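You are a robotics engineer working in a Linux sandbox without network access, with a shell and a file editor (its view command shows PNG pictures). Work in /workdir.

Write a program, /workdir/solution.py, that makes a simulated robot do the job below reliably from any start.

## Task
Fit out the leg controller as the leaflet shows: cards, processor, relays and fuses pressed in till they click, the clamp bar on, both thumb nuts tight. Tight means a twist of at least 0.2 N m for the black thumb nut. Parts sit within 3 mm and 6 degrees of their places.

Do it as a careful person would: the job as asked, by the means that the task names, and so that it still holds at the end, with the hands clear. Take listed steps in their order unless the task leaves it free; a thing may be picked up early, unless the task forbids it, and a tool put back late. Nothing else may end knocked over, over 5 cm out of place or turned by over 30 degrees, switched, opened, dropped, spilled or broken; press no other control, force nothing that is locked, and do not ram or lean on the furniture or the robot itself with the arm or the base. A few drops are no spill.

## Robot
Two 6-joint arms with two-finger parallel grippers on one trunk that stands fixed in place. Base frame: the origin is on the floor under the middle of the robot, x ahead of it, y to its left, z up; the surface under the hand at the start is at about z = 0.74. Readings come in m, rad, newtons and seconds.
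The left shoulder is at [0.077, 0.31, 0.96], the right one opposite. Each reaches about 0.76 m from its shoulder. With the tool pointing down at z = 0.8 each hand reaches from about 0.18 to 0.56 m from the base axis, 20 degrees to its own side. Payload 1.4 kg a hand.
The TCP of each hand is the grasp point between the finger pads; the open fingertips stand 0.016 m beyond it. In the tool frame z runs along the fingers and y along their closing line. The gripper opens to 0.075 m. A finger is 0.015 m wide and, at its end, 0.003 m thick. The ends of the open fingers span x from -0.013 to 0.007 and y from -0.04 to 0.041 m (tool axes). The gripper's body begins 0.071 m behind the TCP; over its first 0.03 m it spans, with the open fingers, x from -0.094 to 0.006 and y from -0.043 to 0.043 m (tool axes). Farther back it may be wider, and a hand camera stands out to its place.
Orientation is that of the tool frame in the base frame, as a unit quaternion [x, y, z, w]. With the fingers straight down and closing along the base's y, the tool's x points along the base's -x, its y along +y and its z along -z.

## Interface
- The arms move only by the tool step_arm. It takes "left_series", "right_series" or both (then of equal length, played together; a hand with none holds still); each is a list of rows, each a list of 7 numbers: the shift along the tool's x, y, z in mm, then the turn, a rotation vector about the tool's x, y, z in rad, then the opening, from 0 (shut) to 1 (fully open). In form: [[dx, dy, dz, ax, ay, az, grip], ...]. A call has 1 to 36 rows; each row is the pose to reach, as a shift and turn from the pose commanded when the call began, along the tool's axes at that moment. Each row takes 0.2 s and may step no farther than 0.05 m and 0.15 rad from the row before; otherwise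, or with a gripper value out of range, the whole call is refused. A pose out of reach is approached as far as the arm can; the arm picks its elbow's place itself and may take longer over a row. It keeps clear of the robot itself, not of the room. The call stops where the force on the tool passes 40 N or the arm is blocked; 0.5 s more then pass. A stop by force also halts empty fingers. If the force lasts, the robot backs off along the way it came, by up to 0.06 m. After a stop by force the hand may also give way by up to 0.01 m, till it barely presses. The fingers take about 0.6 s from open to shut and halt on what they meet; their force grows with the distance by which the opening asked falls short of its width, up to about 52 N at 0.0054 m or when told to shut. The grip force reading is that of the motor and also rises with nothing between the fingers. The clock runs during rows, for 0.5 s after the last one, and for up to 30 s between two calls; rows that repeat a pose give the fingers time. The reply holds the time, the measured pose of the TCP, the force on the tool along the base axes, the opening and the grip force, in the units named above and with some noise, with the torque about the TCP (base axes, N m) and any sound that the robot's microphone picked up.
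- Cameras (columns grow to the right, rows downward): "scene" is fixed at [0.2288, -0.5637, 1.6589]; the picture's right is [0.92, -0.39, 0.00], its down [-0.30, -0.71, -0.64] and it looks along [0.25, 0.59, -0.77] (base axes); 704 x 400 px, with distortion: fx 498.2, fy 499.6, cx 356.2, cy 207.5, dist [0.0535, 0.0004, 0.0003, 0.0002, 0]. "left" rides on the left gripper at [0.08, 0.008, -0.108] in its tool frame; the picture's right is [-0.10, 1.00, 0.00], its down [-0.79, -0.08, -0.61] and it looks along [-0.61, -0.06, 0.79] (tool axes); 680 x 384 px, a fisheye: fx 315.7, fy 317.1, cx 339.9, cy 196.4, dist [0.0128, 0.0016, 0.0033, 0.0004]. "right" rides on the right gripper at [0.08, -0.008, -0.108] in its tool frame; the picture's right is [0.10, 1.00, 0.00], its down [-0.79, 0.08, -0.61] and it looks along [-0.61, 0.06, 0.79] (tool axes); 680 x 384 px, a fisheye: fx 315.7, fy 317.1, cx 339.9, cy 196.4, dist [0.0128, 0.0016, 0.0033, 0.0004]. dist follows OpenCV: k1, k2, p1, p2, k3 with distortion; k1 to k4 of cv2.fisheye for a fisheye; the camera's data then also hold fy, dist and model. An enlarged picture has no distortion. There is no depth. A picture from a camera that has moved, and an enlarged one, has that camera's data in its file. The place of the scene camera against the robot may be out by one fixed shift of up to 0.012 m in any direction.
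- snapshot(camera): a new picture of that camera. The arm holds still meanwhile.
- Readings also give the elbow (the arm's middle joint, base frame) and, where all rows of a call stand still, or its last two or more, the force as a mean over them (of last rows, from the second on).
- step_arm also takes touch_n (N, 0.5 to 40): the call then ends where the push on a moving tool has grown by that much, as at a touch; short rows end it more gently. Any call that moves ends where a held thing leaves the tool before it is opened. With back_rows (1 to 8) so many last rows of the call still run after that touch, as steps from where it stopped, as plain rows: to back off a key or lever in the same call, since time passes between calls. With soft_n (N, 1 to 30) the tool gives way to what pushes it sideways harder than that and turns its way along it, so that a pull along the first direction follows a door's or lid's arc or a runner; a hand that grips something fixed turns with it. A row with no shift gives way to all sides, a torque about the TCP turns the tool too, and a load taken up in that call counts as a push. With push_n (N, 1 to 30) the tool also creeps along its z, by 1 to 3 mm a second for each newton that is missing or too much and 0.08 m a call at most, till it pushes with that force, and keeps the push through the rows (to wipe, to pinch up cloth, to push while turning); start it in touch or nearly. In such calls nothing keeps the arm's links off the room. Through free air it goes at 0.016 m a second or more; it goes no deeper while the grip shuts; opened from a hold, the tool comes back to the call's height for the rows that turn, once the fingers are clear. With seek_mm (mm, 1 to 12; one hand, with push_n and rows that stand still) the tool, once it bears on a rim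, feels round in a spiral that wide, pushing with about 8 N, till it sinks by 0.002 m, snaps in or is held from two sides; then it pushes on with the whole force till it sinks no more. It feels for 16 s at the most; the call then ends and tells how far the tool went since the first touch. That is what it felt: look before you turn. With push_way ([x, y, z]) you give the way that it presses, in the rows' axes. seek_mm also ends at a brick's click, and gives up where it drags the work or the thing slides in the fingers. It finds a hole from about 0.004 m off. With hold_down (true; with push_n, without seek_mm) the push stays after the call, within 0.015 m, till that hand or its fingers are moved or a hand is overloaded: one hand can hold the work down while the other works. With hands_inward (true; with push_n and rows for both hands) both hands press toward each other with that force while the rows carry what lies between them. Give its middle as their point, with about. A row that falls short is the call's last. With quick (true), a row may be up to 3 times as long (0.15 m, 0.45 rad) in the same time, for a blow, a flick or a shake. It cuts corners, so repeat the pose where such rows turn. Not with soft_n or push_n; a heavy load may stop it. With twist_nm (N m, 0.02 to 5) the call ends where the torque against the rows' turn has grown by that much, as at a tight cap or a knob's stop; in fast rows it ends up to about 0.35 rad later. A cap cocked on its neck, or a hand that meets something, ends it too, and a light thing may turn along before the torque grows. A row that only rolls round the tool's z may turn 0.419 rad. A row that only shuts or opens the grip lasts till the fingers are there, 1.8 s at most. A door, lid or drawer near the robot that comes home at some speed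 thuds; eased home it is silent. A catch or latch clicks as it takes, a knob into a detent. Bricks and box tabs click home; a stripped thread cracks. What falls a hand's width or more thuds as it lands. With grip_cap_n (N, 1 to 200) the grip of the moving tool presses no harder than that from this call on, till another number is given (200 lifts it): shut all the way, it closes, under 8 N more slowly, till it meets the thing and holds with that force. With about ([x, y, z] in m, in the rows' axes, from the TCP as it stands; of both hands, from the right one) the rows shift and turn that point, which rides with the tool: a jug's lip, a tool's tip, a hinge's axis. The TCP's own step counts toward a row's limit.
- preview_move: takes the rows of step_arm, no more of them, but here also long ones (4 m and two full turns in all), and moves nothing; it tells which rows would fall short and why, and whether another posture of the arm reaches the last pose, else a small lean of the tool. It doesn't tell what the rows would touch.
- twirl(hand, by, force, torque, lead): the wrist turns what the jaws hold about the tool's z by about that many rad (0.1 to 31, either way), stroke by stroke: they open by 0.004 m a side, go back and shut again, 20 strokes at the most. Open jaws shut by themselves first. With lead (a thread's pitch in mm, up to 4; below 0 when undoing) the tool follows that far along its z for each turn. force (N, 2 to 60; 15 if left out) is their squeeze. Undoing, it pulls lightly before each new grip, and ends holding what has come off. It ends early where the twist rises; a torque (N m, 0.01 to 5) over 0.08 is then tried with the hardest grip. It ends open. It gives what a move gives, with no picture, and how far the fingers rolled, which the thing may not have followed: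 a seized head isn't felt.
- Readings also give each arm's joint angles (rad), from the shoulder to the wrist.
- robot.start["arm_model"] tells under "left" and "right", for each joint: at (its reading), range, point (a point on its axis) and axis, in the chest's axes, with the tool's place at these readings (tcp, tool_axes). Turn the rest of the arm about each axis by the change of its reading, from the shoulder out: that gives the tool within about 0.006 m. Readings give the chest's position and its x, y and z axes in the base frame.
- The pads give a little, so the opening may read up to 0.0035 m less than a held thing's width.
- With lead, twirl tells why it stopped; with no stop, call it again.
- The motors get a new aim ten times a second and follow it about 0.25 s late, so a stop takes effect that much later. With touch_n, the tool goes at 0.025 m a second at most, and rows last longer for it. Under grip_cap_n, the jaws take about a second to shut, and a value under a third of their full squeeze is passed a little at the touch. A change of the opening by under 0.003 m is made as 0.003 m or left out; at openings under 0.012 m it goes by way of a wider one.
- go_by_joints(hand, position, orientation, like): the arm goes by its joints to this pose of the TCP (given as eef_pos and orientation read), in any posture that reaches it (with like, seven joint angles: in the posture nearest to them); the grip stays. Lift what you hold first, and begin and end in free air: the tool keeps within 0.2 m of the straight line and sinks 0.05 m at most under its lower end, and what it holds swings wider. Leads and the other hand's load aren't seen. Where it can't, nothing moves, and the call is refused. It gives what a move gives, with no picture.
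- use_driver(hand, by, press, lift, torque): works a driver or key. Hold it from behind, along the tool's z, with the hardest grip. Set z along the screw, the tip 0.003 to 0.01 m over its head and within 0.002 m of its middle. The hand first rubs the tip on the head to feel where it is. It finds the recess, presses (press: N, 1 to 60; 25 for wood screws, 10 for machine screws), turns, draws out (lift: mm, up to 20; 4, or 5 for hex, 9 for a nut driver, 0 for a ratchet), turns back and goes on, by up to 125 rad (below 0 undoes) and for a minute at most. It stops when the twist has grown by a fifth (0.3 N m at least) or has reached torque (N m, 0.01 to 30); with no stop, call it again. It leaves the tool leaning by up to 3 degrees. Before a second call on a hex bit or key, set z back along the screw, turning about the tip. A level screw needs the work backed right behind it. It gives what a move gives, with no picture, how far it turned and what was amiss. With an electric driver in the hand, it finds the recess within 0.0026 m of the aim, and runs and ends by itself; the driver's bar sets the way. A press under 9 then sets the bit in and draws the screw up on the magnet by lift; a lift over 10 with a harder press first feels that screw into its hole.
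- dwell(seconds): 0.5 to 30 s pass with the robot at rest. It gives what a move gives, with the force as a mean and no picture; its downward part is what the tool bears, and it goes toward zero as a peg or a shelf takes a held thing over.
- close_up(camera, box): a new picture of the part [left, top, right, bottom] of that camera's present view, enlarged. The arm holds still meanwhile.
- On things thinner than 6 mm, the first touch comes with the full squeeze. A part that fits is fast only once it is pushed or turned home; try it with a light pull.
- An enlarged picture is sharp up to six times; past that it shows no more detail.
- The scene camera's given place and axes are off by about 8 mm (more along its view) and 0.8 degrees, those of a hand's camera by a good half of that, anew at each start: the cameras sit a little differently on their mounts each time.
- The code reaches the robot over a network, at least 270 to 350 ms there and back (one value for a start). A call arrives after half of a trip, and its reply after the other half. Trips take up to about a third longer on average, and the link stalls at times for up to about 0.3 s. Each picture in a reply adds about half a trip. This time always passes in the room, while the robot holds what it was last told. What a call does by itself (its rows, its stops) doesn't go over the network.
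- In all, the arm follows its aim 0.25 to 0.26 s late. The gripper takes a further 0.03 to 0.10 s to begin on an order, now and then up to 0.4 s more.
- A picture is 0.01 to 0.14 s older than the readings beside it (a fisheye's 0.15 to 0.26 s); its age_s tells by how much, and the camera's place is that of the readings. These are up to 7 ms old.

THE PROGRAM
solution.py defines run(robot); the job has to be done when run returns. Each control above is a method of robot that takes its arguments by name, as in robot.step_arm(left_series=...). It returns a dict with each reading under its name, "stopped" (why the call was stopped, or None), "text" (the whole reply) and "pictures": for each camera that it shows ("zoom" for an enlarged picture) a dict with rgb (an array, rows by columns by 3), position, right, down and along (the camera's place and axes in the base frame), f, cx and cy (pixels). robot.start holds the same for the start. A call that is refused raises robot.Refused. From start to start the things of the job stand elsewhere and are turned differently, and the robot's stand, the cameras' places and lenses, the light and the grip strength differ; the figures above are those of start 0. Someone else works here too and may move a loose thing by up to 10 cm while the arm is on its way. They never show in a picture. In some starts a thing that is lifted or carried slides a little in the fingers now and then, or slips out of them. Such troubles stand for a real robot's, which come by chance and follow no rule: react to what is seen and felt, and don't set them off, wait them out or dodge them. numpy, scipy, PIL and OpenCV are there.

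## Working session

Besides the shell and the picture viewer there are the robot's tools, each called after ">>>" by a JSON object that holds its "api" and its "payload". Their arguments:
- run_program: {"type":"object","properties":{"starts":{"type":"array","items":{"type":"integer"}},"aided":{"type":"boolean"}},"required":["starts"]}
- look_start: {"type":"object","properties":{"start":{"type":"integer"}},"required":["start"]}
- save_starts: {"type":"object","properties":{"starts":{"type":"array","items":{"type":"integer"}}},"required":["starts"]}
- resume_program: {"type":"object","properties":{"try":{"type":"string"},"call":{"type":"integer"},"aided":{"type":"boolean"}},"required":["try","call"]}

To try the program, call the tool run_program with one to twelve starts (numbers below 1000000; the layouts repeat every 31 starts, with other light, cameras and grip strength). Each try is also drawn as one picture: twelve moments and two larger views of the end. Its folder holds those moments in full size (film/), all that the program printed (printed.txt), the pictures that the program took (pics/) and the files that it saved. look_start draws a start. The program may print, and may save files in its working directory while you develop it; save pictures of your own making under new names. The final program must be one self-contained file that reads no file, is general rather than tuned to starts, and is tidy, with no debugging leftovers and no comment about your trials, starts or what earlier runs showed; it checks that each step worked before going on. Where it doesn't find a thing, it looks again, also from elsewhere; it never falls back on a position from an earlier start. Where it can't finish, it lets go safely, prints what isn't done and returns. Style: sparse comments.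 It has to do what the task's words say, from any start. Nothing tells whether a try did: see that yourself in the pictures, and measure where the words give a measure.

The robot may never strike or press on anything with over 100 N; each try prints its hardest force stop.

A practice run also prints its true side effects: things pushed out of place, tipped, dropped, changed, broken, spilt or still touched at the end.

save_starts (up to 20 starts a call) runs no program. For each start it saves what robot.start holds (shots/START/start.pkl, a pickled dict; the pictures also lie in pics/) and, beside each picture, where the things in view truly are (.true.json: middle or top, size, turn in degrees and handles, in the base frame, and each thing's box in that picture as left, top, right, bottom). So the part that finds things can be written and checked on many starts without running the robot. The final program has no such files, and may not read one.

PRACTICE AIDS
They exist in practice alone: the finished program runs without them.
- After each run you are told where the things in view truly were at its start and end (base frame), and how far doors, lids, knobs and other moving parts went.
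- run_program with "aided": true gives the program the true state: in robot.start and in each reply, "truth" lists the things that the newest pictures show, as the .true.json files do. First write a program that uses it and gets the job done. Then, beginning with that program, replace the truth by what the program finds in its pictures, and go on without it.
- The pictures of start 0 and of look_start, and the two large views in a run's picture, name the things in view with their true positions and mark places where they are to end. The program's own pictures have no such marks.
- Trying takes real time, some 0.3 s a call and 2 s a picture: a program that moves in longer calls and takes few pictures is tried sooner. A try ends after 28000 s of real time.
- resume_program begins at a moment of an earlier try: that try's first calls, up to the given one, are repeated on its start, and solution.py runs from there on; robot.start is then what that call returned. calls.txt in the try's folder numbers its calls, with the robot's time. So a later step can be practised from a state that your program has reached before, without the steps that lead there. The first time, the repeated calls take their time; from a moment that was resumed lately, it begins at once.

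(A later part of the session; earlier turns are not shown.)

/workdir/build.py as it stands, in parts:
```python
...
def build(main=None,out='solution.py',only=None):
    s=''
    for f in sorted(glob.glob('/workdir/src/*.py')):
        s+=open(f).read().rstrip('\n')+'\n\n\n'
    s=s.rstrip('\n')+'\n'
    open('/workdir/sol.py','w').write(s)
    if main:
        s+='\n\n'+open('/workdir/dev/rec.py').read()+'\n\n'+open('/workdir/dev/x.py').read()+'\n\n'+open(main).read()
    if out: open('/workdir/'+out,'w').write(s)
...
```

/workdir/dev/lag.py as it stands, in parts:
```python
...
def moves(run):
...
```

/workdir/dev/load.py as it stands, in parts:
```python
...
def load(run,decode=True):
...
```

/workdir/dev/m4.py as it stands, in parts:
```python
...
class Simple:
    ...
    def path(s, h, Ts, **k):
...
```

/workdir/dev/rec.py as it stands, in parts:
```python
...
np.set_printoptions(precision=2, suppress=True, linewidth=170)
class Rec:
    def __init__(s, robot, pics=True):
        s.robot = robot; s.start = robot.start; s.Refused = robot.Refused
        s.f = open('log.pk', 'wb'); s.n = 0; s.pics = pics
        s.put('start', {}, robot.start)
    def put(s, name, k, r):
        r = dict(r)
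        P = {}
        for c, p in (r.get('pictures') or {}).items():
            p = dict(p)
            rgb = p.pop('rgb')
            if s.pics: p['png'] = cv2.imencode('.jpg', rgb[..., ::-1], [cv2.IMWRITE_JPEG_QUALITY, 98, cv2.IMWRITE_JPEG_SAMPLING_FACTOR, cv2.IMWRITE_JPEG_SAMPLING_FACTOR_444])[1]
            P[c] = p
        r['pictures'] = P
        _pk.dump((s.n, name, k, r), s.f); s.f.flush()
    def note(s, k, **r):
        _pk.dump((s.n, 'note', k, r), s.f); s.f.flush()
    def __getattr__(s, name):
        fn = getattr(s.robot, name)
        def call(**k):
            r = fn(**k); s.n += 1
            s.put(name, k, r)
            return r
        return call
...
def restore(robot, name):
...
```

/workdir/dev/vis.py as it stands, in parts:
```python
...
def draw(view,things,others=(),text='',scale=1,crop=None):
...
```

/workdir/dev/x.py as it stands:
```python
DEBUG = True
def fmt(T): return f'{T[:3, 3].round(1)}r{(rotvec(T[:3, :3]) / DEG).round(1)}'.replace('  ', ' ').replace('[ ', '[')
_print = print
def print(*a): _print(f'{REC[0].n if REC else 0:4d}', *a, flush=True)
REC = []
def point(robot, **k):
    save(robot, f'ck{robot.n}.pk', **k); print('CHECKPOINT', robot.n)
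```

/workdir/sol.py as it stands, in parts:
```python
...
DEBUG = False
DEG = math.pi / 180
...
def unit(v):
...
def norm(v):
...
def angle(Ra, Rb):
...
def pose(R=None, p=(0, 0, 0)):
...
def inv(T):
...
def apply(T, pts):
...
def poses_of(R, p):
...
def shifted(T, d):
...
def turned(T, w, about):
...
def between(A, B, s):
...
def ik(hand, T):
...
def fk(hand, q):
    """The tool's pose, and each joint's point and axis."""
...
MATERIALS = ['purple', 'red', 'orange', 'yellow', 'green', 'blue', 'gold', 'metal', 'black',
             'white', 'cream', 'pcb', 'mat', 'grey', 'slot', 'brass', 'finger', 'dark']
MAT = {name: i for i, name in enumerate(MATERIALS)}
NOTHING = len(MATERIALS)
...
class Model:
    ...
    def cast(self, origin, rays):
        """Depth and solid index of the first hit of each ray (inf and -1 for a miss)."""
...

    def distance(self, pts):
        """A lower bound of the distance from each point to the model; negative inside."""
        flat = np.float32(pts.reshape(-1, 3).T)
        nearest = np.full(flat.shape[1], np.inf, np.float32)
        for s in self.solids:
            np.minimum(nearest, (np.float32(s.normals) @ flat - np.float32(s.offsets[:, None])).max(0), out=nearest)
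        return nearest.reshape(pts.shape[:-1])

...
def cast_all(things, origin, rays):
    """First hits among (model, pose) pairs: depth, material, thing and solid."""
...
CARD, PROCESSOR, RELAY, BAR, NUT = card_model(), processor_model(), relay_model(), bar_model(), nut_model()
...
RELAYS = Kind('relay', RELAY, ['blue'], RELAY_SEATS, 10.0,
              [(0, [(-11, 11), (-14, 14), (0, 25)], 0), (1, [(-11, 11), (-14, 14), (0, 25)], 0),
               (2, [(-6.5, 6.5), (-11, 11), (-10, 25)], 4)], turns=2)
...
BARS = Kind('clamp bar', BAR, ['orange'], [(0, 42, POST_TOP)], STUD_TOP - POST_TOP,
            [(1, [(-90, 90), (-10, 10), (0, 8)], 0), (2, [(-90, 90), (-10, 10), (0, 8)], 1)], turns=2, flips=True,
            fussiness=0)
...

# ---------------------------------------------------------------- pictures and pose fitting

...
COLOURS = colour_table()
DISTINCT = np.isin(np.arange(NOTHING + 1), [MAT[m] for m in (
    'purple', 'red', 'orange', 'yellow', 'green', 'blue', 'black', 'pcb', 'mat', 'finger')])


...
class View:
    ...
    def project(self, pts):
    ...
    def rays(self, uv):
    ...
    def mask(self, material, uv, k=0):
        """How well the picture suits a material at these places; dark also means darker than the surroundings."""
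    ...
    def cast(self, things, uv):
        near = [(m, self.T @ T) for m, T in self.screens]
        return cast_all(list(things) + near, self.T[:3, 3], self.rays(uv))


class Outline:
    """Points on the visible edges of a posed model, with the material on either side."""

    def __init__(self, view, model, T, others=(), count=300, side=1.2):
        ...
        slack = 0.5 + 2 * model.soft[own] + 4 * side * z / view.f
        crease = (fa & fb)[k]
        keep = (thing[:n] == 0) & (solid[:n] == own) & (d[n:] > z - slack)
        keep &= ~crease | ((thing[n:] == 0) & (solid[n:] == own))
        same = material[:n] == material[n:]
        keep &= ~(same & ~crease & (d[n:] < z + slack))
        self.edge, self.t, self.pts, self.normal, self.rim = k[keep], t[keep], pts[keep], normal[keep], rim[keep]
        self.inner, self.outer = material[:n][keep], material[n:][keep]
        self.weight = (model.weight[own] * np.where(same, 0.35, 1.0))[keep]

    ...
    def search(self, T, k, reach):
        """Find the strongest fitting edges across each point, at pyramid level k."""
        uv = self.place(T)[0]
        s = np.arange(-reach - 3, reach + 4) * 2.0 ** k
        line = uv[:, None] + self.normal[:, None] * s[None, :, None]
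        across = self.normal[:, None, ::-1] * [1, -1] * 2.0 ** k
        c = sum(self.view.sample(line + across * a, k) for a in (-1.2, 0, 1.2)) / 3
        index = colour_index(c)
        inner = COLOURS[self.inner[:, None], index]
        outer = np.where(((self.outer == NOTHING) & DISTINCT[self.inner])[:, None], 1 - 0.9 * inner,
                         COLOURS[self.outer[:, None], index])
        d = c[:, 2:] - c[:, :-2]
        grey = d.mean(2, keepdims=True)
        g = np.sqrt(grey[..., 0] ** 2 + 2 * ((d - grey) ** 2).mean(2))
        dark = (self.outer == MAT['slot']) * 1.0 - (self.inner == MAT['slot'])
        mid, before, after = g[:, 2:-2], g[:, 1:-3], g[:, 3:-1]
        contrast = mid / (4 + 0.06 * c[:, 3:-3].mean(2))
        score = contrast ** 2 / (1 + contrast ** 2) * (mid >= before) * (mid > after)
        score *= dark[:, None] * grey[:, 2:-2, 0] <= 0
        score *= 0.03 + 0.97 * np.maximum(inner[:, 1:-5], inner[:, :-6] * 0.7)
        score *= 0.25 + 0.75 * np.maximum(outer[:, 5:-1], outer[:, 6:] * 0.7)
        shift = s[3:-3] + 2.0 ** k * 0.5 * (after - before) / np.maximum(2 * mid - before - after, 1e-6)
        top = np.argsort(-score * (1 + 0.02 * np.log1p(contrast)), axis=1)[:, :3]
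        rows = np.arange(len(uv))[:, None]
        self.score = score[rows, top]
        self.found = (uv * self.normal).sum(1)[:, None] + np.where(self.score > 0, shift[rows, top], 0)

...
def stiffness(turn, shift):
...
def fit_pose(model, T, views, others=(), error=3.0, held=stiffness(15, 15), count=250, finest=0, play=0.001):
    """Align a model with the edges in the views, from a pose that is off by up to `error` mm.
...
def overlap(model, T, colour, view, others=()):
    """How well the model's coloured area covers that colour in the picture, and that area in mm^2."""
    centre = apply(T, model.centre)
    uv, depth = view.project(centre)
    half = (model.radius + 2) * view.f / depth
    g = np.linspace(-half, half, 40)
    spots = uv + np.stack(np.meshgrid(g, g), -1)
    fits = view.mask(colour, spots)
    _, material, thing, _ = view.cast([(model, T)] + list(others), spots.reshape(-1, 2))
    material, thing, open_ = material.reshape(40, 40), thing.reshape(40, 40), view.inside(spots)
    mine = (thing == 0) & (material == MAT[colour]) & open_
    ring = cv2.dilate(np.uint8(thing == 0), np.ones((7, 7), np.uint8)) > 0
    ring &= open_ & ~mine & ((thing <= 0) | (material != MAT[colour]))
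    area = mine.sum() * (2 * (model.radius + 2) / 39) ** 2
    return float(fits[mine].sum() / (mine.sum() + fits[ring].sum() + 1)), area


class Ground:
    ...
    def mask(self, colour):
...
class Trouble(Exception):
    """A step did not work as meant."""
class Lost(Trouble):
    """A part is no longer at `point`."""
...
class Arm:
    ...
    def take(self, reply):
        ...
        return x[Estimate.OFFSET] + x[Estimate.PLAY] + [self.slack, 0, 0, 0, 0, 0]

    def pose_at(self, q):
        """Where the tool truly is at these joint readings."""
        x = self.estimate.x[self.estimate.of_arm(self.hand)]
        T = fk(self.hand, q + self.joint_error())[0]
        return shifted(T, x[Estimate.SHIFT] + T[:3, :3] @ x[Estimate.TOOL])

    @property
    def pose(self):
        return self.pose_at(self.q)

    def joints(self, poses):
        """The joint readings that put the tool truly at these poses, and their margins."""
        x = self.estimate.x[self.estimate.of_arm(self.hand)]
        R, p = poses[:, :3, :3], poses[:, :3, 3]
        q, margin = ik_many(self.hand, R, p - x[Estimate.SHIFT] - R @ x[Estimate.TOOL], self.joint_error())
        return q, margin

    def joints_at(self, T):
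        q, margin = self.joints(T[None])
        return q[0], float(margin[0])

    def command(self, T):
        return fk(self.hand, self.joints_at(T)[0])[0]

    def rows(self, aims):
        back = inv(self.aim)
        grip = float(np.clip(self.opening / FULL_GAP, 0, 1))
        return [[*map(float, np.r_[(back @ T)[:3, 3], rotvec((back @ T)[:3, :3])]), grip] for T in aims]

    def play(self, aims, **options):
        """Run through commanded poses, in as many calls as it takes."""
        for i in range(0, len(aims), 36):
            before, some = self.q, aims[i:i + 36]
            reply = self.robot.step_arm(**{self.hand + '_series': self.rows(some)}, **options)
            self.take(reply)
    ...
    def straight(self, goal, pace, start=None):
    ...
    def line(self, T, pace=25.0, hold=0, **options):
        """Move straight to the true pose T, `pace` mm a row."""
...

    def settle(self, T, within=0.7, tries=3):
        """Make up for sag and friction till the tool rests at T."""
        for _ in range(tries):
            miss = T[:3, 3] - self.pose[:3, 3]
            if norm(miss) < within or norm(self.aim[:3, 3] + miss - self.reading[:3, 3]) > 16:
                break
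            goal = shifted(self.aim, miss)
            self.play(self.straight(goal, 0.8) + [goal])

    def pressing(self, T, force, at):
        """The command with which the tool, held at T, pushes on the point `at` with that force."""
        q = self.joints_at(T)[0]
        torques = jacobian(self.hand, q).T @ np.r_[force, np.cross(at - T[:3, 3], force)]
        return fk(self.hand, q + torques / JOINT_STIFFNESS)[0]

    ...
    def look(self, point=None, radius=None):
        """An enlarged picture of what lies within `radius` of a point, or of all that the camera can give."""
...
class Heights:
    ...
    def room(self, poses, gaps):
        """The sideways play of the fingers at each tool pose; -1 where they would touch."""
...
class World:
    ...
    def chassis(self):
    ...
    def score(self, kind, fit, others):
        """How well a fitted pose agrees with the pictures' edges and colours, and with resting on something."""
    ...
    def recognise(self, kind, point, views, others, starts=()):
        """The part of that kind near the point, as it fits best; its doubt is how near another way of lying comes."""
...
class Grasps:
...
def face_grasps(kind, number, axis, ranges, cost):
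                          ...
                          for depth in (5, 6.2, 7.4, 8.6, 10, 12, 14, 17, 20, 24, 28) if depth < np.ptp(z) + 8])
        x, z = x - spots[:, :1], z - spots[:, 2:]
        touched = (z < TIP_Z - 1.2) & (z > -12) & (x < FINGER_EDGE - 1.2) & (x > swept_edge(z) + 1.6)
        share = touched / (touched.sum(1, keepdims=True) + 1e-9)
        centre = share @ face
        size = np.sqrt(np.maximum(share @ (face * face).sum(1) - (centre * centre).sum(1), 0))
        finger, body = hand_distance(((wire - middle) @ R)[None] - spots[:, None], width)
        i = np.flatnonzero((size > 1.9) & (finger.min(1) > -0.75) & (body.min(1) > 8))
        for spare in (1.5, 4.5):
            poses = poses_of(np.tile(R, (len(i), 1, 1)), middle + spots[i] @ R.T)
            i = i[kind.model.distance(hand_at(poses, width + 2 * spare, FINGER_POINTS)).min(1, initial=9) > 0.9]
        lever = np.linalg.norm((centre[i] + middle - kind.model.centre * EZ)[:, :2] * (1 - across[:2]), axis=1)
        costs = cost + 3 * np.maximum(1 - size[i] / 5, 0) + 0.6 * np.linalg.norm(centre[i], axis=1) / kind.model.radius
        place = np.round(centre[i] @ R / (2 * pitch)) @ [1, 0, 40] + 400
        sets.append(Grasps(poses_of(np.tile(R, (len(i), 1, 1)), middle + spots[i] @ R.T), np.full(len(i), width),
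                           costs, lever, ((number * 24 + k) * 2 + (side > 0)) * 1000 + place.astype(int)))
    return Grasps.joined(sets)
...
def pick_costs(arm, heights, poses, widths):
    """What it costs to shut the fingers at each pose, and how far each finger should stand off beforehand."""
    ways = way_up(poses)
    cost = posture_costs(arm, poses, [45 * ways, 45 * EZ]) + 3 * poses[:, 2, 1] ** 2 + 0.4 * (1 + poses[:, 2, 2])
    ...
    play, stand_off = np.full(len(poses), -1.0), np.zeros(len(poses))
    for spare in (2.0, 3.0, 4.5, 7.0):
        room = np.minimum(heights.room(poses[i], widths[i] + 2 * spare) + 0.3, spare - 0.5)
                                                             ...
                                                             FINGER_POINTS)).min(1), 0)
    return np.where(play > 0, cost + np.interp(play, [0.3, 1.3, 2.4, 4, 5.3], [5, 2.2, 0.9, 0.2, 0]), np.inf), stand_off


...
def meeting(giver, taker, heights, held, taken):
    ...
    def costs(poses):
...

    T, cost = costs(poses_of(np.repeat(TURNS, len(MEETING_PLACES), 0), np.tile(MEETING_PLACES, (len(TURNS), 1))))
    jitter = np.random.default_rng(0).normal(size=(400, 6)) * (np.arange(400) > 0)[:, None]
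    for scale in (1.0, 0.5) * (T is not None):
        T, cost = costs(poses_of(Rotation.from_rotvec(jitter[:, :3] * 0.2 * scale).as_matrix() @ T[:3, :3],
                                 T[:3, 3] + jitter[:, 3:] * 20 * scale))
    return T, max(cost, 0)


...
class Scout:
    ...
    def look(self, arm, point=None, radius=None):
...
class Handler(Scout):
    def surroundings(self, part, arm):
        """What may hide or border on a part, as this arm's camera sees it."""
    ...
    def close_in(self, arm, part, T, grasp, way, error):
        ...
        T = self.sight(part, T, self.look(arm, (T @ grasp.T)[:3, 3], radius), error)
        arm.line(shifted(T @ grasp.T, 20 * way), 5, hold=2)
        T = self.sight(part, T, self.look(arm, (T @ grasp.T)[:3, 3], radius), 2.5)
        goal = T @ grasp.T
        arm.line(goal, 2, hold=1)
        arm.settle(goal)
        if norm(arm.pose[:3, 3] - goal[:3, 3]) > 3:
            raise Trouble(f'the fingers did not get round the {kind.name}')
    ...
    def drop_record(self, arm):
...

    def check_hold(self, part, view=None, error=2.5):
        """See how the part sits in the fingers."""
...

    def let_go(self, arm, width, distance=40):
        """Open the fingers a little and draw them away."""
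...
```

View /workdir/tmp/a.png

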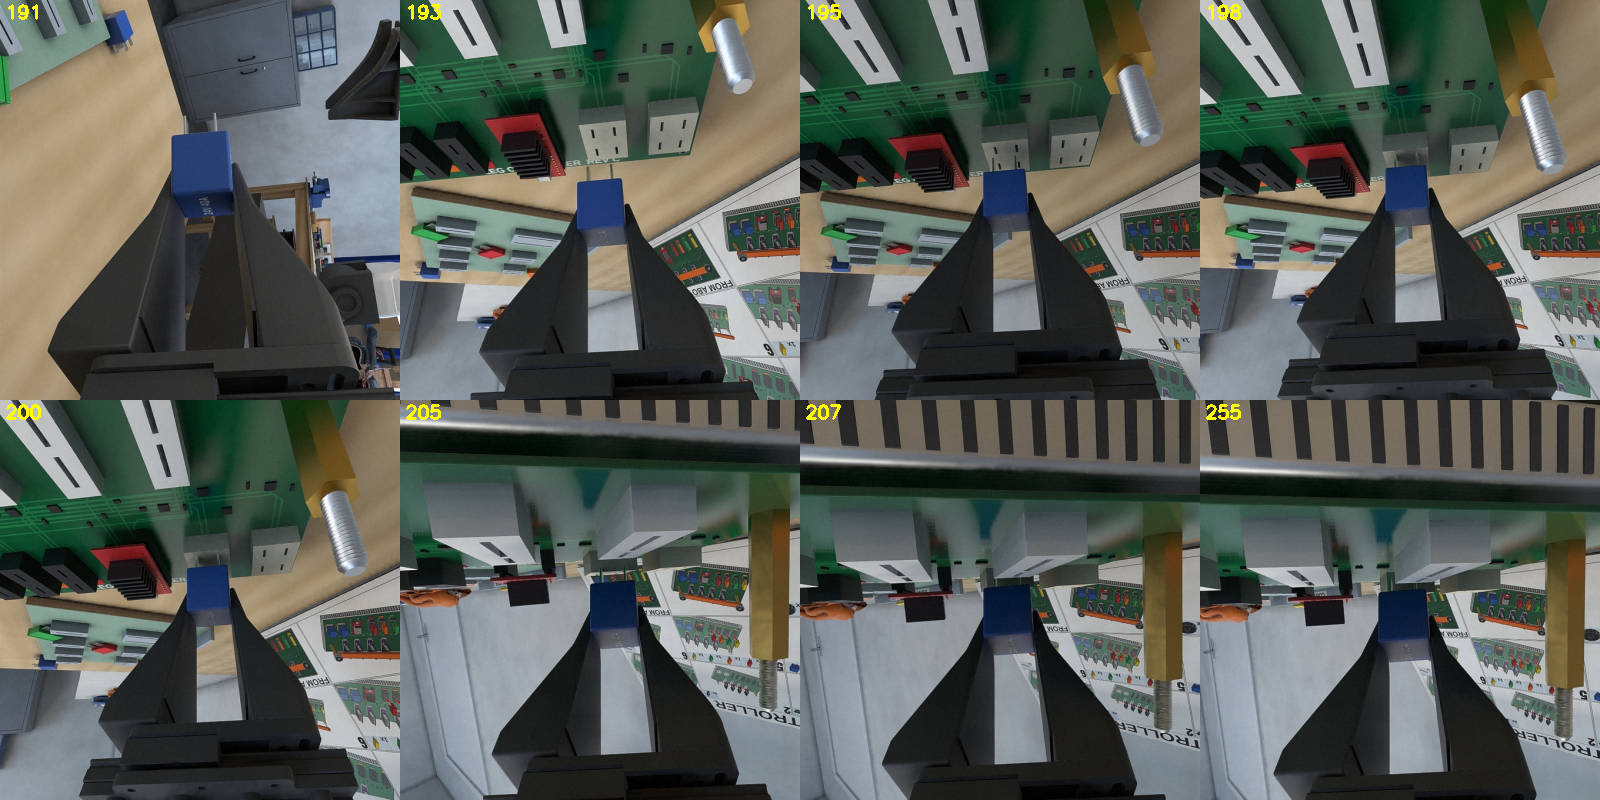

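```bash
cd /workdir; export OMP_NUM_THREADS=1 OPENBLAS_NUM_THREADS=1; cat dev/vis.py; cat > dev/re.py <<'E'
from dev.vis import *
import sol,glob,io,pickle
exec(open('/workdir/dev/rec.py').read().replace("class Rec:","class Rec:"),sol.__dict__); exec(open('/workdir/dev/x.py').read(),sol.__dict__)
class Replay:
    def __init__(s,run,n):
        s.L=[e for e in load(run,False) if e[1]!='note']; s.n=n; s.start=s.L[0][3]
    def __getattr__(s,name):
        def call(**k):
            s.n+=1; e=s.L[s.n]; assert e[0]==s.n and e[1]==name,(s.n,e[1],name)
            for p in e[3].get('pictures',{}).values(): rgb(p)
            return e[3]
        return call
def runname(p): return glob.glob(f'/workdir/runs/{p}')[0].split('/')[-1]
def state(run,n):
    r=Replay(run,n); d=sol.restore(r,f'/workdir/runs/{run}/ck{n}.pk'); sol.REC[:]=[r]; return r,d
E
cat > tmp/t.py <<'E'
from dev.re import *
from sol import *
r,d=state('021_start0',195); F,part,seat=d['F'],d['part'],d['seat']; arm=part.arm
for n in (197,199):
    arm.take(r.L[n][3]); r.n=n
    v=F.look(arm,apply(F.world.chassis@seat,[0,0,10]),100)
    o=F.surroundings(part,arm); fit=fit_pose(RELAY,part.pose,[v],o,1.5,stiffness(2,1.5)); print(fit.quality,fit.seen,overlap(RELAY,fit.T,'blue',v,o),F.world.score(RELAYS,fit,o))
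    F.check_hold(part,v,1.5)
uv=v.project(part.centre)[0].astype(int); im=v.rgb[uv[1]-90:uv[1]+90,uv[0]-90:uv[0]+90]
print(v.gain,v.rgb.shape, im[60:130:10,90])
g=np.stack(np.meshgrid(np.arange(-90,90),np.arange(-90,90)),-1)+uv
m=v.mask('blue',g*1.0)
cv2.imwrite('tmp/a.png',cv2.resize(np.hstack([im[...,::-1],np.uint8(np.dstack([m]*3)*255)]),None,fx=4,fy=4))
E
python3 tmp/t.py 2>&1 || PYTHONPATH=. python3 tmp/t.py
```

```text
from dev.load import *
from sol import *
import sol
def campose(p): return pose(np.column_stack([p['right'],p['down'],p['along']]),np.array(p['position'])*1000)
def ortho(T):
    u,s,v=np.linalg.svd(T[:3,:3]); return pose(u@v,T[:3,3])
def mkview(p,**k):
    rgb(p); return View(p,ortho(campose(p)),**k)
def rpose(r, h):
    return pose(Rotation.from_quat(r[h + '_orientation']).as_matrix(), np.array(r[h + '_eef_pos']) * 1000)
def draw(view,things,others=(),text='',scale=1,crop=None):
    im=np.clip(view.levels[0],0,255).astype(np.uint8)[...,::-1].copy()
    if scale!=1: im=cv2.resize(im,None,fx=scale,fy=scale,interpolation=cv2.INTER_CUBIC)
    for i,(m,T) in enumerate(things):
        o=Outline(view,m,T,list(others)+[t for j,t in enumerate(things) if j!=i],2500)
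        if len(o.pts)<1: continue
        o.search(T,0,3); r,s,uv,_=o.match(T,1.2)
        for p,q in zip((uv+.5)*scale-.5,s):
            cv2.circle(im,(int(round(p[0]*16)),int(round(p[1]*16))),10,(0,255,255) if q>.3 else (255,0,255),-1,cv2.LINE_AA,4)
    if crop is not None:
        x0,y0,x1,y1=[int(c*scale) for c in crop]; im=im[max(y0,0):y1,max(x0,0):x1].copy()
    cv2.putText(im,str(text),(5,18),0,0.6,(0,0,0),4);cv2.putText(im,str(text),(5,18),0,0.6,(0,255,255),1)
    return im
def calibrate(build,P,items,free=None,iters=6,error0=4,prior=None,verbose=True,count=1200,reg=3):
    """items: list of [view,T,others,(args)]; adjusts P and each T"""
    names=[k for k in P if free is None or k in free]; P0=dict(P)
    args=[tuple(i[3]) if len(i)>3 else () for i in items]
    for it in range(iters):
        M={}
        for a in set(args):
            m=build(P,*a); dV=[];dS=[]
            for k in names:
                Q=dict(P);Q[k]+=.01; m2=build(Q,*a); dV.append((m2.verts-m.verts)/.01); dS.append((m2.soft-m.soft)/.01)
            M[a]=m,np.array(dV),np.array(dS)
        n=len(names); N=n+6*len(items)
        reach=max(3,int(error0*0.7**it))
        os=[]
        for it_,a in zip(items,args):
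            o=Outline(it_[0],M[a][0],it_[1],it_[2],count); os.append(o)
            if len(o.pts): o.search(it_[1],0,reach)
        x=np.zeros(N)
        for sg in (.6*reach,.4*reach,.25*reach,max(.7,.15*reach)):
            H=np.zeros((N,N));g=np.zeros(N);tot=[]
            for i,(it_,o) in enumerate(zip(items,os)):
                v,T=it_[:2]; m,dV,dS=M[args[i]]
                if not len(o.pts): continue
                uv,z=o.place(T); push=o.gradient(uv,z); e=m.edges[o.edge]
                dP=dV[:,e[:,0]]*o.t[None,:,None]+dV[:,e[:,1]]*(1-o.t[None,:,None])
                J=np.c_[(dP*(push@T[:3,:3])[None]).sum(2).T+dS[:,m.owner[o.edge]].T*(v.f/z)[:,None],np.cross(apply(T,o.pts)-apply(T,m.centre),push),push]
                idx=np.r_[np.arange(n),n+6*i+np.arange(6)]
                r=o.found-(uv*o.normal).sum(1)[:,None]; rr=r-(J@x[idx])[:,None]
                s=o.score*np.exp(-.5*(rr/sg)**2); b=s.argmax(1); a=np.arange(len(b)); w=s[a,b]*np.maximum(o.weight,.35)
                H[np.ix_(idx,idx)]+=J.T@(J*w[:,None]); g[idx]+=J.T@(w*r[a,b]); tot.append((w.mean(),np.sqrt((w*rr[a,b]**2).sum()/(w.sum()+1e-9))))
            H[np.arange(n),np.arange(n)]+=reg; g[:n]+=reg*np.array([P0[k]-P[k] for k in names])*.1
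            H[np.arange(n,N),np.arange(n,N)]+=np.tile([300,300,300,.1,.1,.1],len(items))
            if prior: prior(H,g,n,names)
            x=np.linalg.solve(H,g)
        for k,d in zip(names,x): P[k]+=d
        for i,it_ in enumerate(items):
            d=x[n+6*i:n+6*i+6]; it_[1]=shifted(turned(it_[1],d[:3],apply(it_[1],M[args[i]][0].centre)),d[3:])
        if verbose and (it%3==0 or it==iters-1): print(it,np.mean(tot,0),np.abs(x[:n]).max())
    sd=np.sqrt(np.diag(np.linalg.inv(H)))[:n]
    if verbose: print(', '.join(f'{k}={P[k]:.2f}'+('?' if s>.15 else '') for k,s in zip(names,sd)))
    return P
 198 0.5508257913833998 106.75 (0.7153513673872542, np.float64(852.317700267446)) 0.3849997978540268
 198     hold 0.55 0.38 [-0. -0.2 -0.1]r[-0.1 -0.3 0. ] 21.1
 200 0.48906725766303305 87.7 (0.7100578377348596, np.float64(858.0636622917209)) 0.3393562248672571
 200     hold 0.49 0.49 [-7.7 -26.4 -7.2]r[25.9 92.1 140. ] 21.1
 200 [1.06 1.05 1.04] (680, 680, 3) [[ 16  40  86]
 [ 22  46  94]
 [ 20  47  94]
 [ 23  46  96]
 [ 25  47  97]
 [ 28  51 103]
 [ 28  51 103]]
```

```bash
cd /workdir; export OMP_NUM_THREADS=1 OPENBLAS_NUM_THREADS=1 PYTHONPATH=/workdir; cat > tmp/t.py <<'E'
from dev.re import *
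from sol import *
r,d=state('021_start0',195); F,part,seat=d['F'],d['part'],d['seat']; arm=part.arm
for n in (197,199):
    arm.take(r.L[n][3]); r.n=n
    v=F.look(arm,apply(F.world.chassis@seat,[0,0,10]),100)
    o=F.surroundings(part,arm); fit=fit_pose(RELAY,part.pose,[v],o,1.5,stiffness(2,1.5))
    F.check_hold(part,v,1.5)
uv=v.project(part.centre)[0].astype(int); c=[uv[0]-90,uv[1]-90,uv[0]+90,uv[1]+90]
g=np.stack(np.meshgrid(np.arange(-90,90),np.arange(-90,90)),-1)+uv
m=v.mask('blue',g*1.0)
cv2.imwrite('tmp/a.png',np.hstack([draw(v,[(RELAY,fit.T)],o,scale=3,crop=c),draw(v,[(RELAY,part.pose)],o,scale=3,crop=c),cv2.resize(np.uint8(np.dstack([m]*3)*255),None,fx=3,fy=3)]))
E
python3 tmp/t.py
```

```text
Traceback (most recent call last):
  File "/workdir/tmp/t.py", line 1, in <module>
    from dev.re import *
  File "/workdir/dev/re.py", line 1, in <module>
    from dev.vis import *
  File "/workdir/dev/vis.py", line 1, in <module>
    from dev.load import *
  File "/workdir/dev/load.py", line 1, in <module>
    import pickle,cv2,numpy as np,sys
ModuleNotFoundError: No module named 'cv2'
```

View /workdir/tmp/a.png

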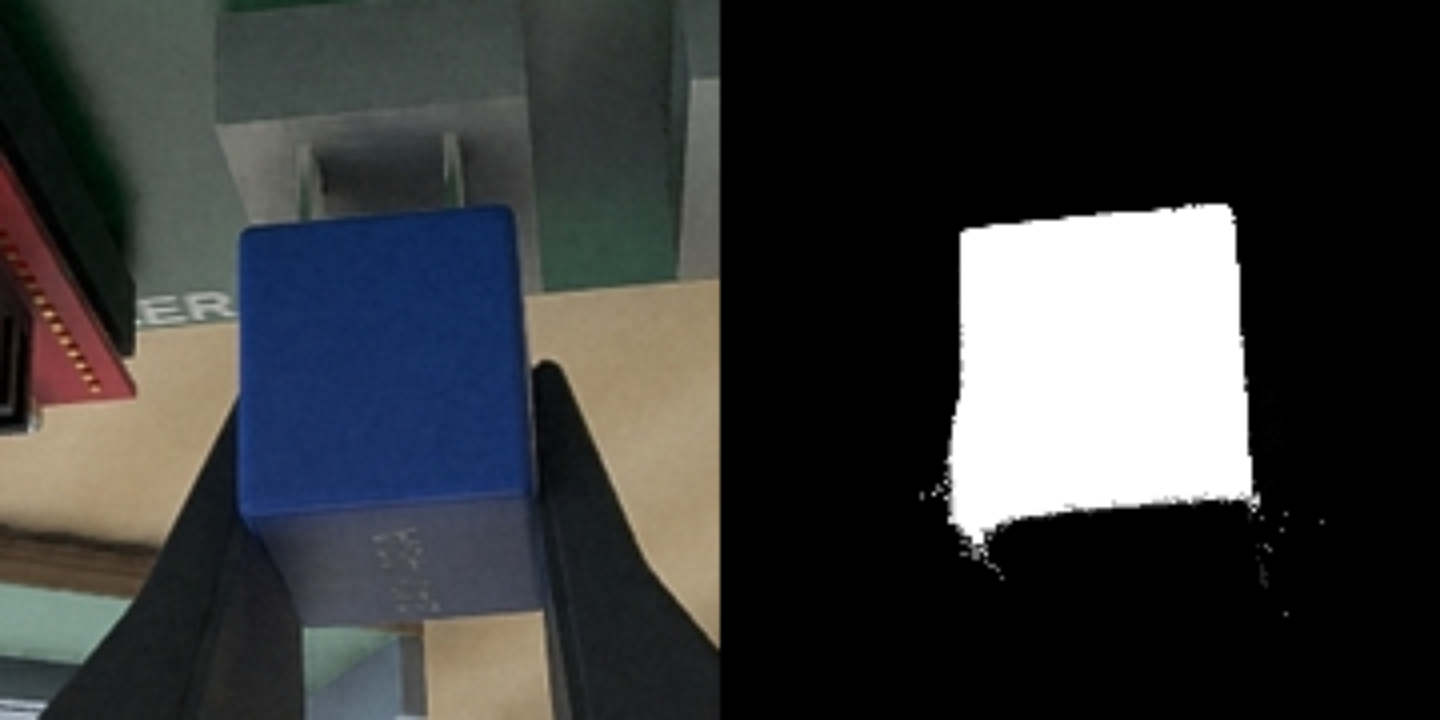

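```bash
cd /workdir; export OMP_NUM_THREADS=1 OPENBLAS_NUM_THREADS=1; cat > tmp/t.py <<'E'
import sys; sys.path.insert(0,'/workdir')
from dev.lag import *
import glob,re
for run in sorted(glob.glob('runs/0[12]*')):
    run=run[5:]
    try: M=moves(run)
    except Exception as e: continue
    best=None
    for m in M:
        if m['stop'] and 'blocked' in m['stop']:
            k=int(re.search(r'row (\d+)',m['stop']).group(1))
            A=m['A'][k]; print(run,m['n'],'row',k,'of',len(m['A'])-1,'dq',(m['qa'][k]-m['q']).round(2),'mm',round(norm(A[:3,3]-m['R'][:3,3])),'ang',round(angle(A[:3,:3],m['R'][:3,:3]),2),m['stop'][30:90])
    big=sorted([m for m in M if not m['stop']],key=lambda m:-np.abs(m['qa'][-1]-m['q']).max())[:2]
    for m in big:
        if np.abs(m['qa'][-1]-m['q']).max()>.15: print('   ok',run,m['n'],(m['qa'][-1]-m['q']).round(2),round(norm(m['A'][-1][:3,3]-m['R'][:3,3])),round(angle(m['A'][-1][:3,:3],m['R'][:3,:3]),2),m['f'])
E
python3 tmp/t.py
```

```text
   ok 016_start18 20 [ 0.    0.12  0.06 -0.15 -0.   -0.  ] 72 0.02 [-3.5  1.2 23.2]
   ok 018_start50 30 [ 0.13 -0.07 -0.03  0.11 -0.24 -0.04] 49 0.29 [ 0.3 -0.1  1. ]
   ok 018_start50 32 [ 0.14 -0.07  0.07  0.03 -0.24 -0.1 ] 49 0.31 [-3.4  0.5 -0.8]
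   ok 018_start58 17 [-0.11  0.25 -0.46  0.17  0.22  0.1 ] 96 0.31 [0.9 0.5 0.9]
   ok 018_start58 7 [-0.06 -0.1   0.39 -0.15  0.08  0.21] 56 0.33 [-5.2  2.  -2.8]
019_start9 171 row 13 of 13 dq [ 0.    0.11  0.07  0.19 -0.08 -0.01] mm 133 ang 0.38  the arm was blocked; the commanded pose is now the measured
020_start0 135 row 7 of 8 dq [ 0.    0.22  0.08 -0.03 -0.3  -0.08] mm 175 ang 0.37 the arm was blocked (hand on something outside); the command
   ok 020_start0 133 [ 0.    0.16  0.08 -0.03 -0.23 -0.06] 136 0.28 [-1.  -0.4 31. ]
   ok 020_start0 131 [ 0.01  0.16  0.08 -0.04 -0.21 -0.05] 130 0.26 [-3.8  1.6 29.9]
021_start0 256 row 8 of 8 dq [ 0.    0.08  0.04  0.27  0.04 -0.01] mm 120 ang 0.4 the arm was blocked; the commanded pose is now the measured 
   ok 021_start0 254 [ 0.    0.06  0.03  0.19  0.03 -0.  ] 88 0.29 [-0.2  0.3  9.1]
   ok 021_start0 154 [-0.    0.12  0.06  0.17  0.01  0.  ] 121 0.36 [-0.8 -1.4 16.5]
```

```bash
cd /workdir; export OMP_NUM_THREADS=1 OPENBLAS_NUM_THREADS=1; cat > dev/ed.py <<'E'
def sub(f,a,b):
    f='/workdir/src/'+f if '/' not in f else f
    s=open(f).read(); assert s.count(a)==1,(f,a,s.count(a)); open(f,'w').write(s.replace(a,b))
def between_(f,a,b,new):
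    f='/workdir/src/'+f if '/' not in f else f
    s=open(f).read(); assert s.count(a)==1,(f,a,s.count(a)); i=s.index(a); j=len(s) if b is None else s.index(b,i+1)
    open(f,'w').write(s[:i]+new+s[j:])
E
python3 - <<'E'
from dev.ed import *
sub('20_model.py','''    def distance(self, pts):''','''    def glancing(self, origin, rays, depth, index):
        """Which of these hits meet their face so flatly that it may mirror the room."""
        flat = np.zeros(len(rays), bool)
        for i in np.unique(index[index >= 0]):
            some, s = np.flatnonzero(index == i), self.solids[i]
            face = ((origin + rays[some] * depth[some, None]) @ s.normals.T - s.offsets).argmax(1)
            flat[some] = (s.normals[face] * unit(rays[some])).sum(1) > -0.48
        return flat

    def distance(self, pts):''')
sub('30_vision.py','''        return cast_all(list(things) + near, self.T[:3, 3], self.rays(uv))
''','''        return cast_all(list(things) + near, self.T[:3, 3], self.rays(uv))

    def glancing(self, model, T, uv, depth, solid):
        return model.glancing(apply(inv(T), self.T[:3, 3]), self.rays(uv) @ T[:3, :3], depth, solid)
''')
sub('30_vision.py','''        self.weight = (model''','''        sheen = 0.6 * view.glancing(model, T, beside, d, np.where((thing == 0) & GLOSSY[material], solid, -1))
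        self.sheen = sheen.reshape(2, n, 1)[:, keep]
        self.weight = (model''')
sub('30_vision.py','''                         COLOURS[self.outer[:, None], index])
''','''                         COLOURS[self.outer[:, None], index])
        inner, outer = np.maximum([inner, outer], self.sheen)
''')
sub('30_vision.py','''DISTINCT = np.isin(np.arange(NOTHING + 1), [MAT[m] for m in (
    'purple', 'red', 'orange', 'yellow', 'green', 'blue', 'black', 'pcb', 'mat', 'finger')])
''','''GLOSSY = np.isin(MATERIALS + [''], ['purple', 'red', 'orange', 'yellow', 'green', 'blue'])
DISTINCT = GLOSSY | np.isin(MATERIALS + [''], ['black', 'pcb', 'mat', 'finger'])
''')
sub('35_search.py','''    _, material, thing, _ = view.cast([(model, T)] + list(others), spots.reshape(-1, 2))
''','''    far, material, thing, solid = view.cast([(model, T)] + list(others), spots.reshape(-1, 2))
    sheen = view.glancing(model, T, spots.reshape(-1, 2), far, np.where((thing == 0) & GLOSSY[material], solid, -1))
    fits = np.maximum(fits, 0.6 * sheen.reshape(40, 40))
''')
between_('40_arm.py','    def settle(self','    def pressing','''    @property
    def lead(self):
        return self.aim[:3, 3] - self.reading[:3, 3]

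    def glide(self, T, stride, pace, within=0.7, tries=3):
        """Go to the true pose T in strides, each of which makes up for sag and friction; False if held up."""
        start, last, free = self.pose, self.q, None
        n = int(norm(T[:3, 3] - start[:3, 3]) / stride) + 1
        for k in range(1, n + tries + 1):
            q = self.joints_at(between(start, T, min(k / n, 1)))[0]
            goal = fk(self.hand, ik(self.hand, self.aim)[0] + q - last + 0.8 * (last - self.q))[0]
            self.play(self.straight(goal, pace if k < n else pace / 2) + [goal])
            last, free = q, self.lead if free is None else free
            DEBUG and print('        glide', k, n, (self.pose[:3, 3] - between(start, T, min(k / n, 1))[:3, 3]).round(1), self.lead.round(1))
            if norm(self.lead - free) > 10:
                return False
            if k >= n and norm(self.pose[:3, 3] - T[:3, 3]) < within:
                break
        return True

''')
sub('55_grasps.py','for spare in (1.5, 4.5):','for spare in (1.5, 5.5):')
sub('55_grasps.py','for spare in (2.0, 3.0, 4.5, 7.0):','for spare in (2.0, 3.0, 4.0, 5.5):')
sub('55_grasps.py','[0.3, 1.3, 2.4, 4, 5.3], [5, 2.2, 0.9, 0.2, 0]','[0.3, 1.3, 2.4, 3.5, 5], [5, 2.2, 0.9, 0.3, 0]')
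sub('55_grasps.py','''        T, cost = costs(poses_of(Rotation.from_rotvec(jitter[:, :3] * 0.2 * scale).as_matrix() @ T[:3, :3],
                                 T[:3, 3] + jitter[:, 3:] * 20 * scale))
''','''        near = poses_of(Rotation.from_rotvec(jitter[:, :3] * 0.2 * scale).as_matrix() @ T[:3, :3],
                        T[:3, 3] + jitter[:, 3:] * 20 * scale)
        T, cost = min((T, cost), costs(near), key=lambda option: option[1])
''')
sub('55_grasps.py',''' * (np.arange(400) > 0)[:, None]''','')
sub('65_hands.py','''        arm.line(shifted(T @ grasp.T, 20 * way), 5, hold=2)
''','''        arm.glide(shifted(T @ grasp.T, 22 * way), 13, 5, within=2)
''')
sub('65_hands.py','''        arm.line(goal, 2, hold=1)
        arm.settle(goal)
''','''        arm.glide(goal, 8, 3, within=1)
''')
between_('65_hands.py','    def check_hold','    def let_go','''    def track(self, part, view, error):
        """Follow a part that may have slid between the fingers; gives how well it then fits the view."""
        model, tool, others = part.model, part.arm.pose, self.surroundings(part, part.arm)
        x, y, z = tool[:3, :3].T
        along = np.outer(y, y)
        across = np.eye(3) - along
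        held = np.linalg.inv(np.block([[(0.6 * DEG) ** 2 * across + (3 * error * DEG) ** 2 * along, 0 * along],
                                       [0 * along, error ** 2 * across + 0.4 ** 2 * along]]))

        def fitted(T, reach):
            fit = fit_pose(model, T, [view], others, reach, held)
            return self.world.score(part.kind, fit, others), fit.T

        score, T = fitted(part.pose, error)
        if score < 0.35:
            starts = [shifted(turned(part.pose, y * a * DEG, tool[:3, 3] + 8 * z), d)
                      for a in (0, -18, 18) for d in (0, -7 * x, 7 * x, -7 * z, 7 * z)]
            slid = max((fitted(start, 5) for start in starts), key=lambda found: found[0])
            if slid[0] > 1.2 * score + 0.04:
                score, T = slid
        DEBUG and print('    hold', round(score, 2), fmt(inv(part.pose) @ T), round(part.arm.gap, 1))
        if score > 0.15:
            part.held = inv(tool) @ T
        return score

    def check_hold(self, part):
        """See, in free air, whether and how the part sits in the fingers."""
        arm, kind, world = part.arm, part.kind, self.world
        if arm.gap > 1:
            view = self.look(arm, arm.pose[:3, 3], 70 if kind is not BARS else None)
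            score = self.track(part, view, 2.5)
            if score < 0.3 and kind is not BARS:
                found = world.recognise(kind, part.centre, [view], self.surroundings(part, arm), [part.pose])
                held = inv(arm.pose) @ found.T
                if found.score > 1.3 * score + 0.08 and (kind.round or np.abs(held[1, :3]).max() > 0.98):
                    DEBUG and print('    rehold', round(found.score, 2), fmt(inv(part.pose) @ found.T))
                    part.held, score = held, found.score
            if score > 0.15:
                if not part.width - 4 < arm.gap < part.width + 1:
                    part.width = arm.gap + 1
                return
            if arm.gap > 0.5 * part.width:
                raise Trouble(f'the {kind.name} does not show in the fingers')
        self.drop_record(arm)
        world.parts.remove(part)
        raise Lost(f'the {kind.name} has left the fingers', part.centre)

''')
E
python3 build.py; cat > tmp/t.py <<'E'
import sys; sys.path.insert(0,'/workdir')
from dev.re import *
from sol import *
r,d=state('021_start0',195); F,part,seat=d['F'],d['part'],d['seat']; arm=part.arm
for n in (197,199):
    arm.take(r.L[n][3]); r.n=n
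    v=F.look(arm,apply(F.world.chassis@seat,[0,0,10]),100)
    F.track(part,v,1.5)
E
python3 tmp/t.py; cat dev/both.sh; sed -n 12,60p dev/off.py
```

```text
 198     hold 0.54 [-0. -0.3 -0.1]r[-0. -0.3 0. ] 21.1
 200     hold 0.5 [-0. -0.4 -0.1]r[-0.4 0.  0.2] 21.1
export OMP_NUM_THREADS=1 OPENBLAS_NUM_THREADS=1; cd /workdir; python3 build.py
timeout 570 python3 -m dev.off p 017 018_start3 018_start43 > tmp/o1.txt 2>&1 &
timeout 570 python3 -m dev.off p 018_start46 018_start48 018_start5 018_start60 > tmp/o2.txt 2>&1; wait; cat tmp/o1.txt tmp/o2.txt | sed 's/\[array([^)]*float32.*//'
    def close_up(s,**k):
        j=s.nextpic(); s.i=j+1; r=s.L[j][3]; rgb(r['pictures']['zoom']); return r
def truth_of(run):
    T={}
    for n,name,k,r in load(run,False):
        for t in r.get('truth') or []: T[(t['name'],tuple(np.round(np.array(t['centre'])*100)))]=t
    return list(T.values())
def survey(run):
    R=Fake(run); W=World(); views=[]; arms={h:Arm(R,h,W.estimate) for h in HANDS}
    for h in HANDS:
        a=arms[h]; a.calibrate()
        for k in range(7):
            a.play([a.aim]); v=a.look(); W.take_bearings(v); views.append(v)
            if a.settled:
                for m in (CARD_BOARD,FUSE_BOARD):
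                    if m not in W.estimate.found: W.find_mark(m,v)
    W.estimate.fix(CHASSIS); W.review(views); W.find_leaflet(views)
    return W,views,arms
ERR=[]
KEY={'motor card':'purple motor card','processor':'processor','relay':'power relay','clamp bar':'clamp bar','thumb nut':'thumb nut'}
def compare(W,truth,verbose=True):
    out=[];bad=0
    tc=[x for x in truth if 'chassis' in x['name']][0]; G=W.chassis@inv(pose(rot(EZ*tc['yaw']*DEG),[tc['centre'][0]*1000,tc['centre'][1]*1000,TABLE]))
    for k in KINDS:
        key=KEY.get(k.name,k.name.replace(' ',' blade '))
        ts=[t for t in truth if key in t['name']]; ps=[p for p in W.parts if p.kind is k]
        for t in ts:
            c=apply(G,np.array(t['centre'])*1000)
            p=min(ps,key=lambda p:norm(p.centre-c),default=None)
            if p is None or norm(p.centre-c)>15: out.append(f'MISS({k.name}@{c.round()})'); bad+=1; continue
            ps.remove(p); tl=math.acos(np.clip(p.T[2,2],-1,1))/DEG
            if k is BARS: tl=min(tl,180-tl)
            dy=wrap(yaw_of(p.T)-t['yaw']*DEG)/DEG
            if len(k.symmetries)>1: dy=(dy+90)%180-90
            if k.round or t['tilt']>45: dy=0
            ERR.append(p.centre-c); e=norm(p.centre-c); w=abs(tl-t['tilt'])>10 or abs(dy)>10; bad+=w
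            out.append(f'{k.name[:3]}:{p.score:.2f}/{e:.0f}'+(f'WRONG({tl:.0f} vs {t["tilt"]},{dy:.0f})' if w else ''))
        for p in ps: out.append(f'FALSE({k.name}@{p.centre.round()} {p.score:.2f})'); bad+=1
    return ' '.join(out),bad
if __name__=='__main__':
    runs=[r.split('/')[-1] for a in sys.argv[2:] for r in sorted(glob.glob(f'runs/{a}*'))]
    sol.DEBUG=sys.argv[1]=='v'
    for run in runs:
        t=time.time(); W,views,arms=survey(run); t1=time.time(); truth=truth_of(run)
        s=run+' '
        for m,key in ((CHASSIS,'chassis'),(CARD_BOARD,'card board'),(FUSE_BOARD,'relay board')):
            tt=[x for x in truth if key in x['name']]
            if m not in W.estimate.found: s+=f'NO {key} '
            elif tt:
```

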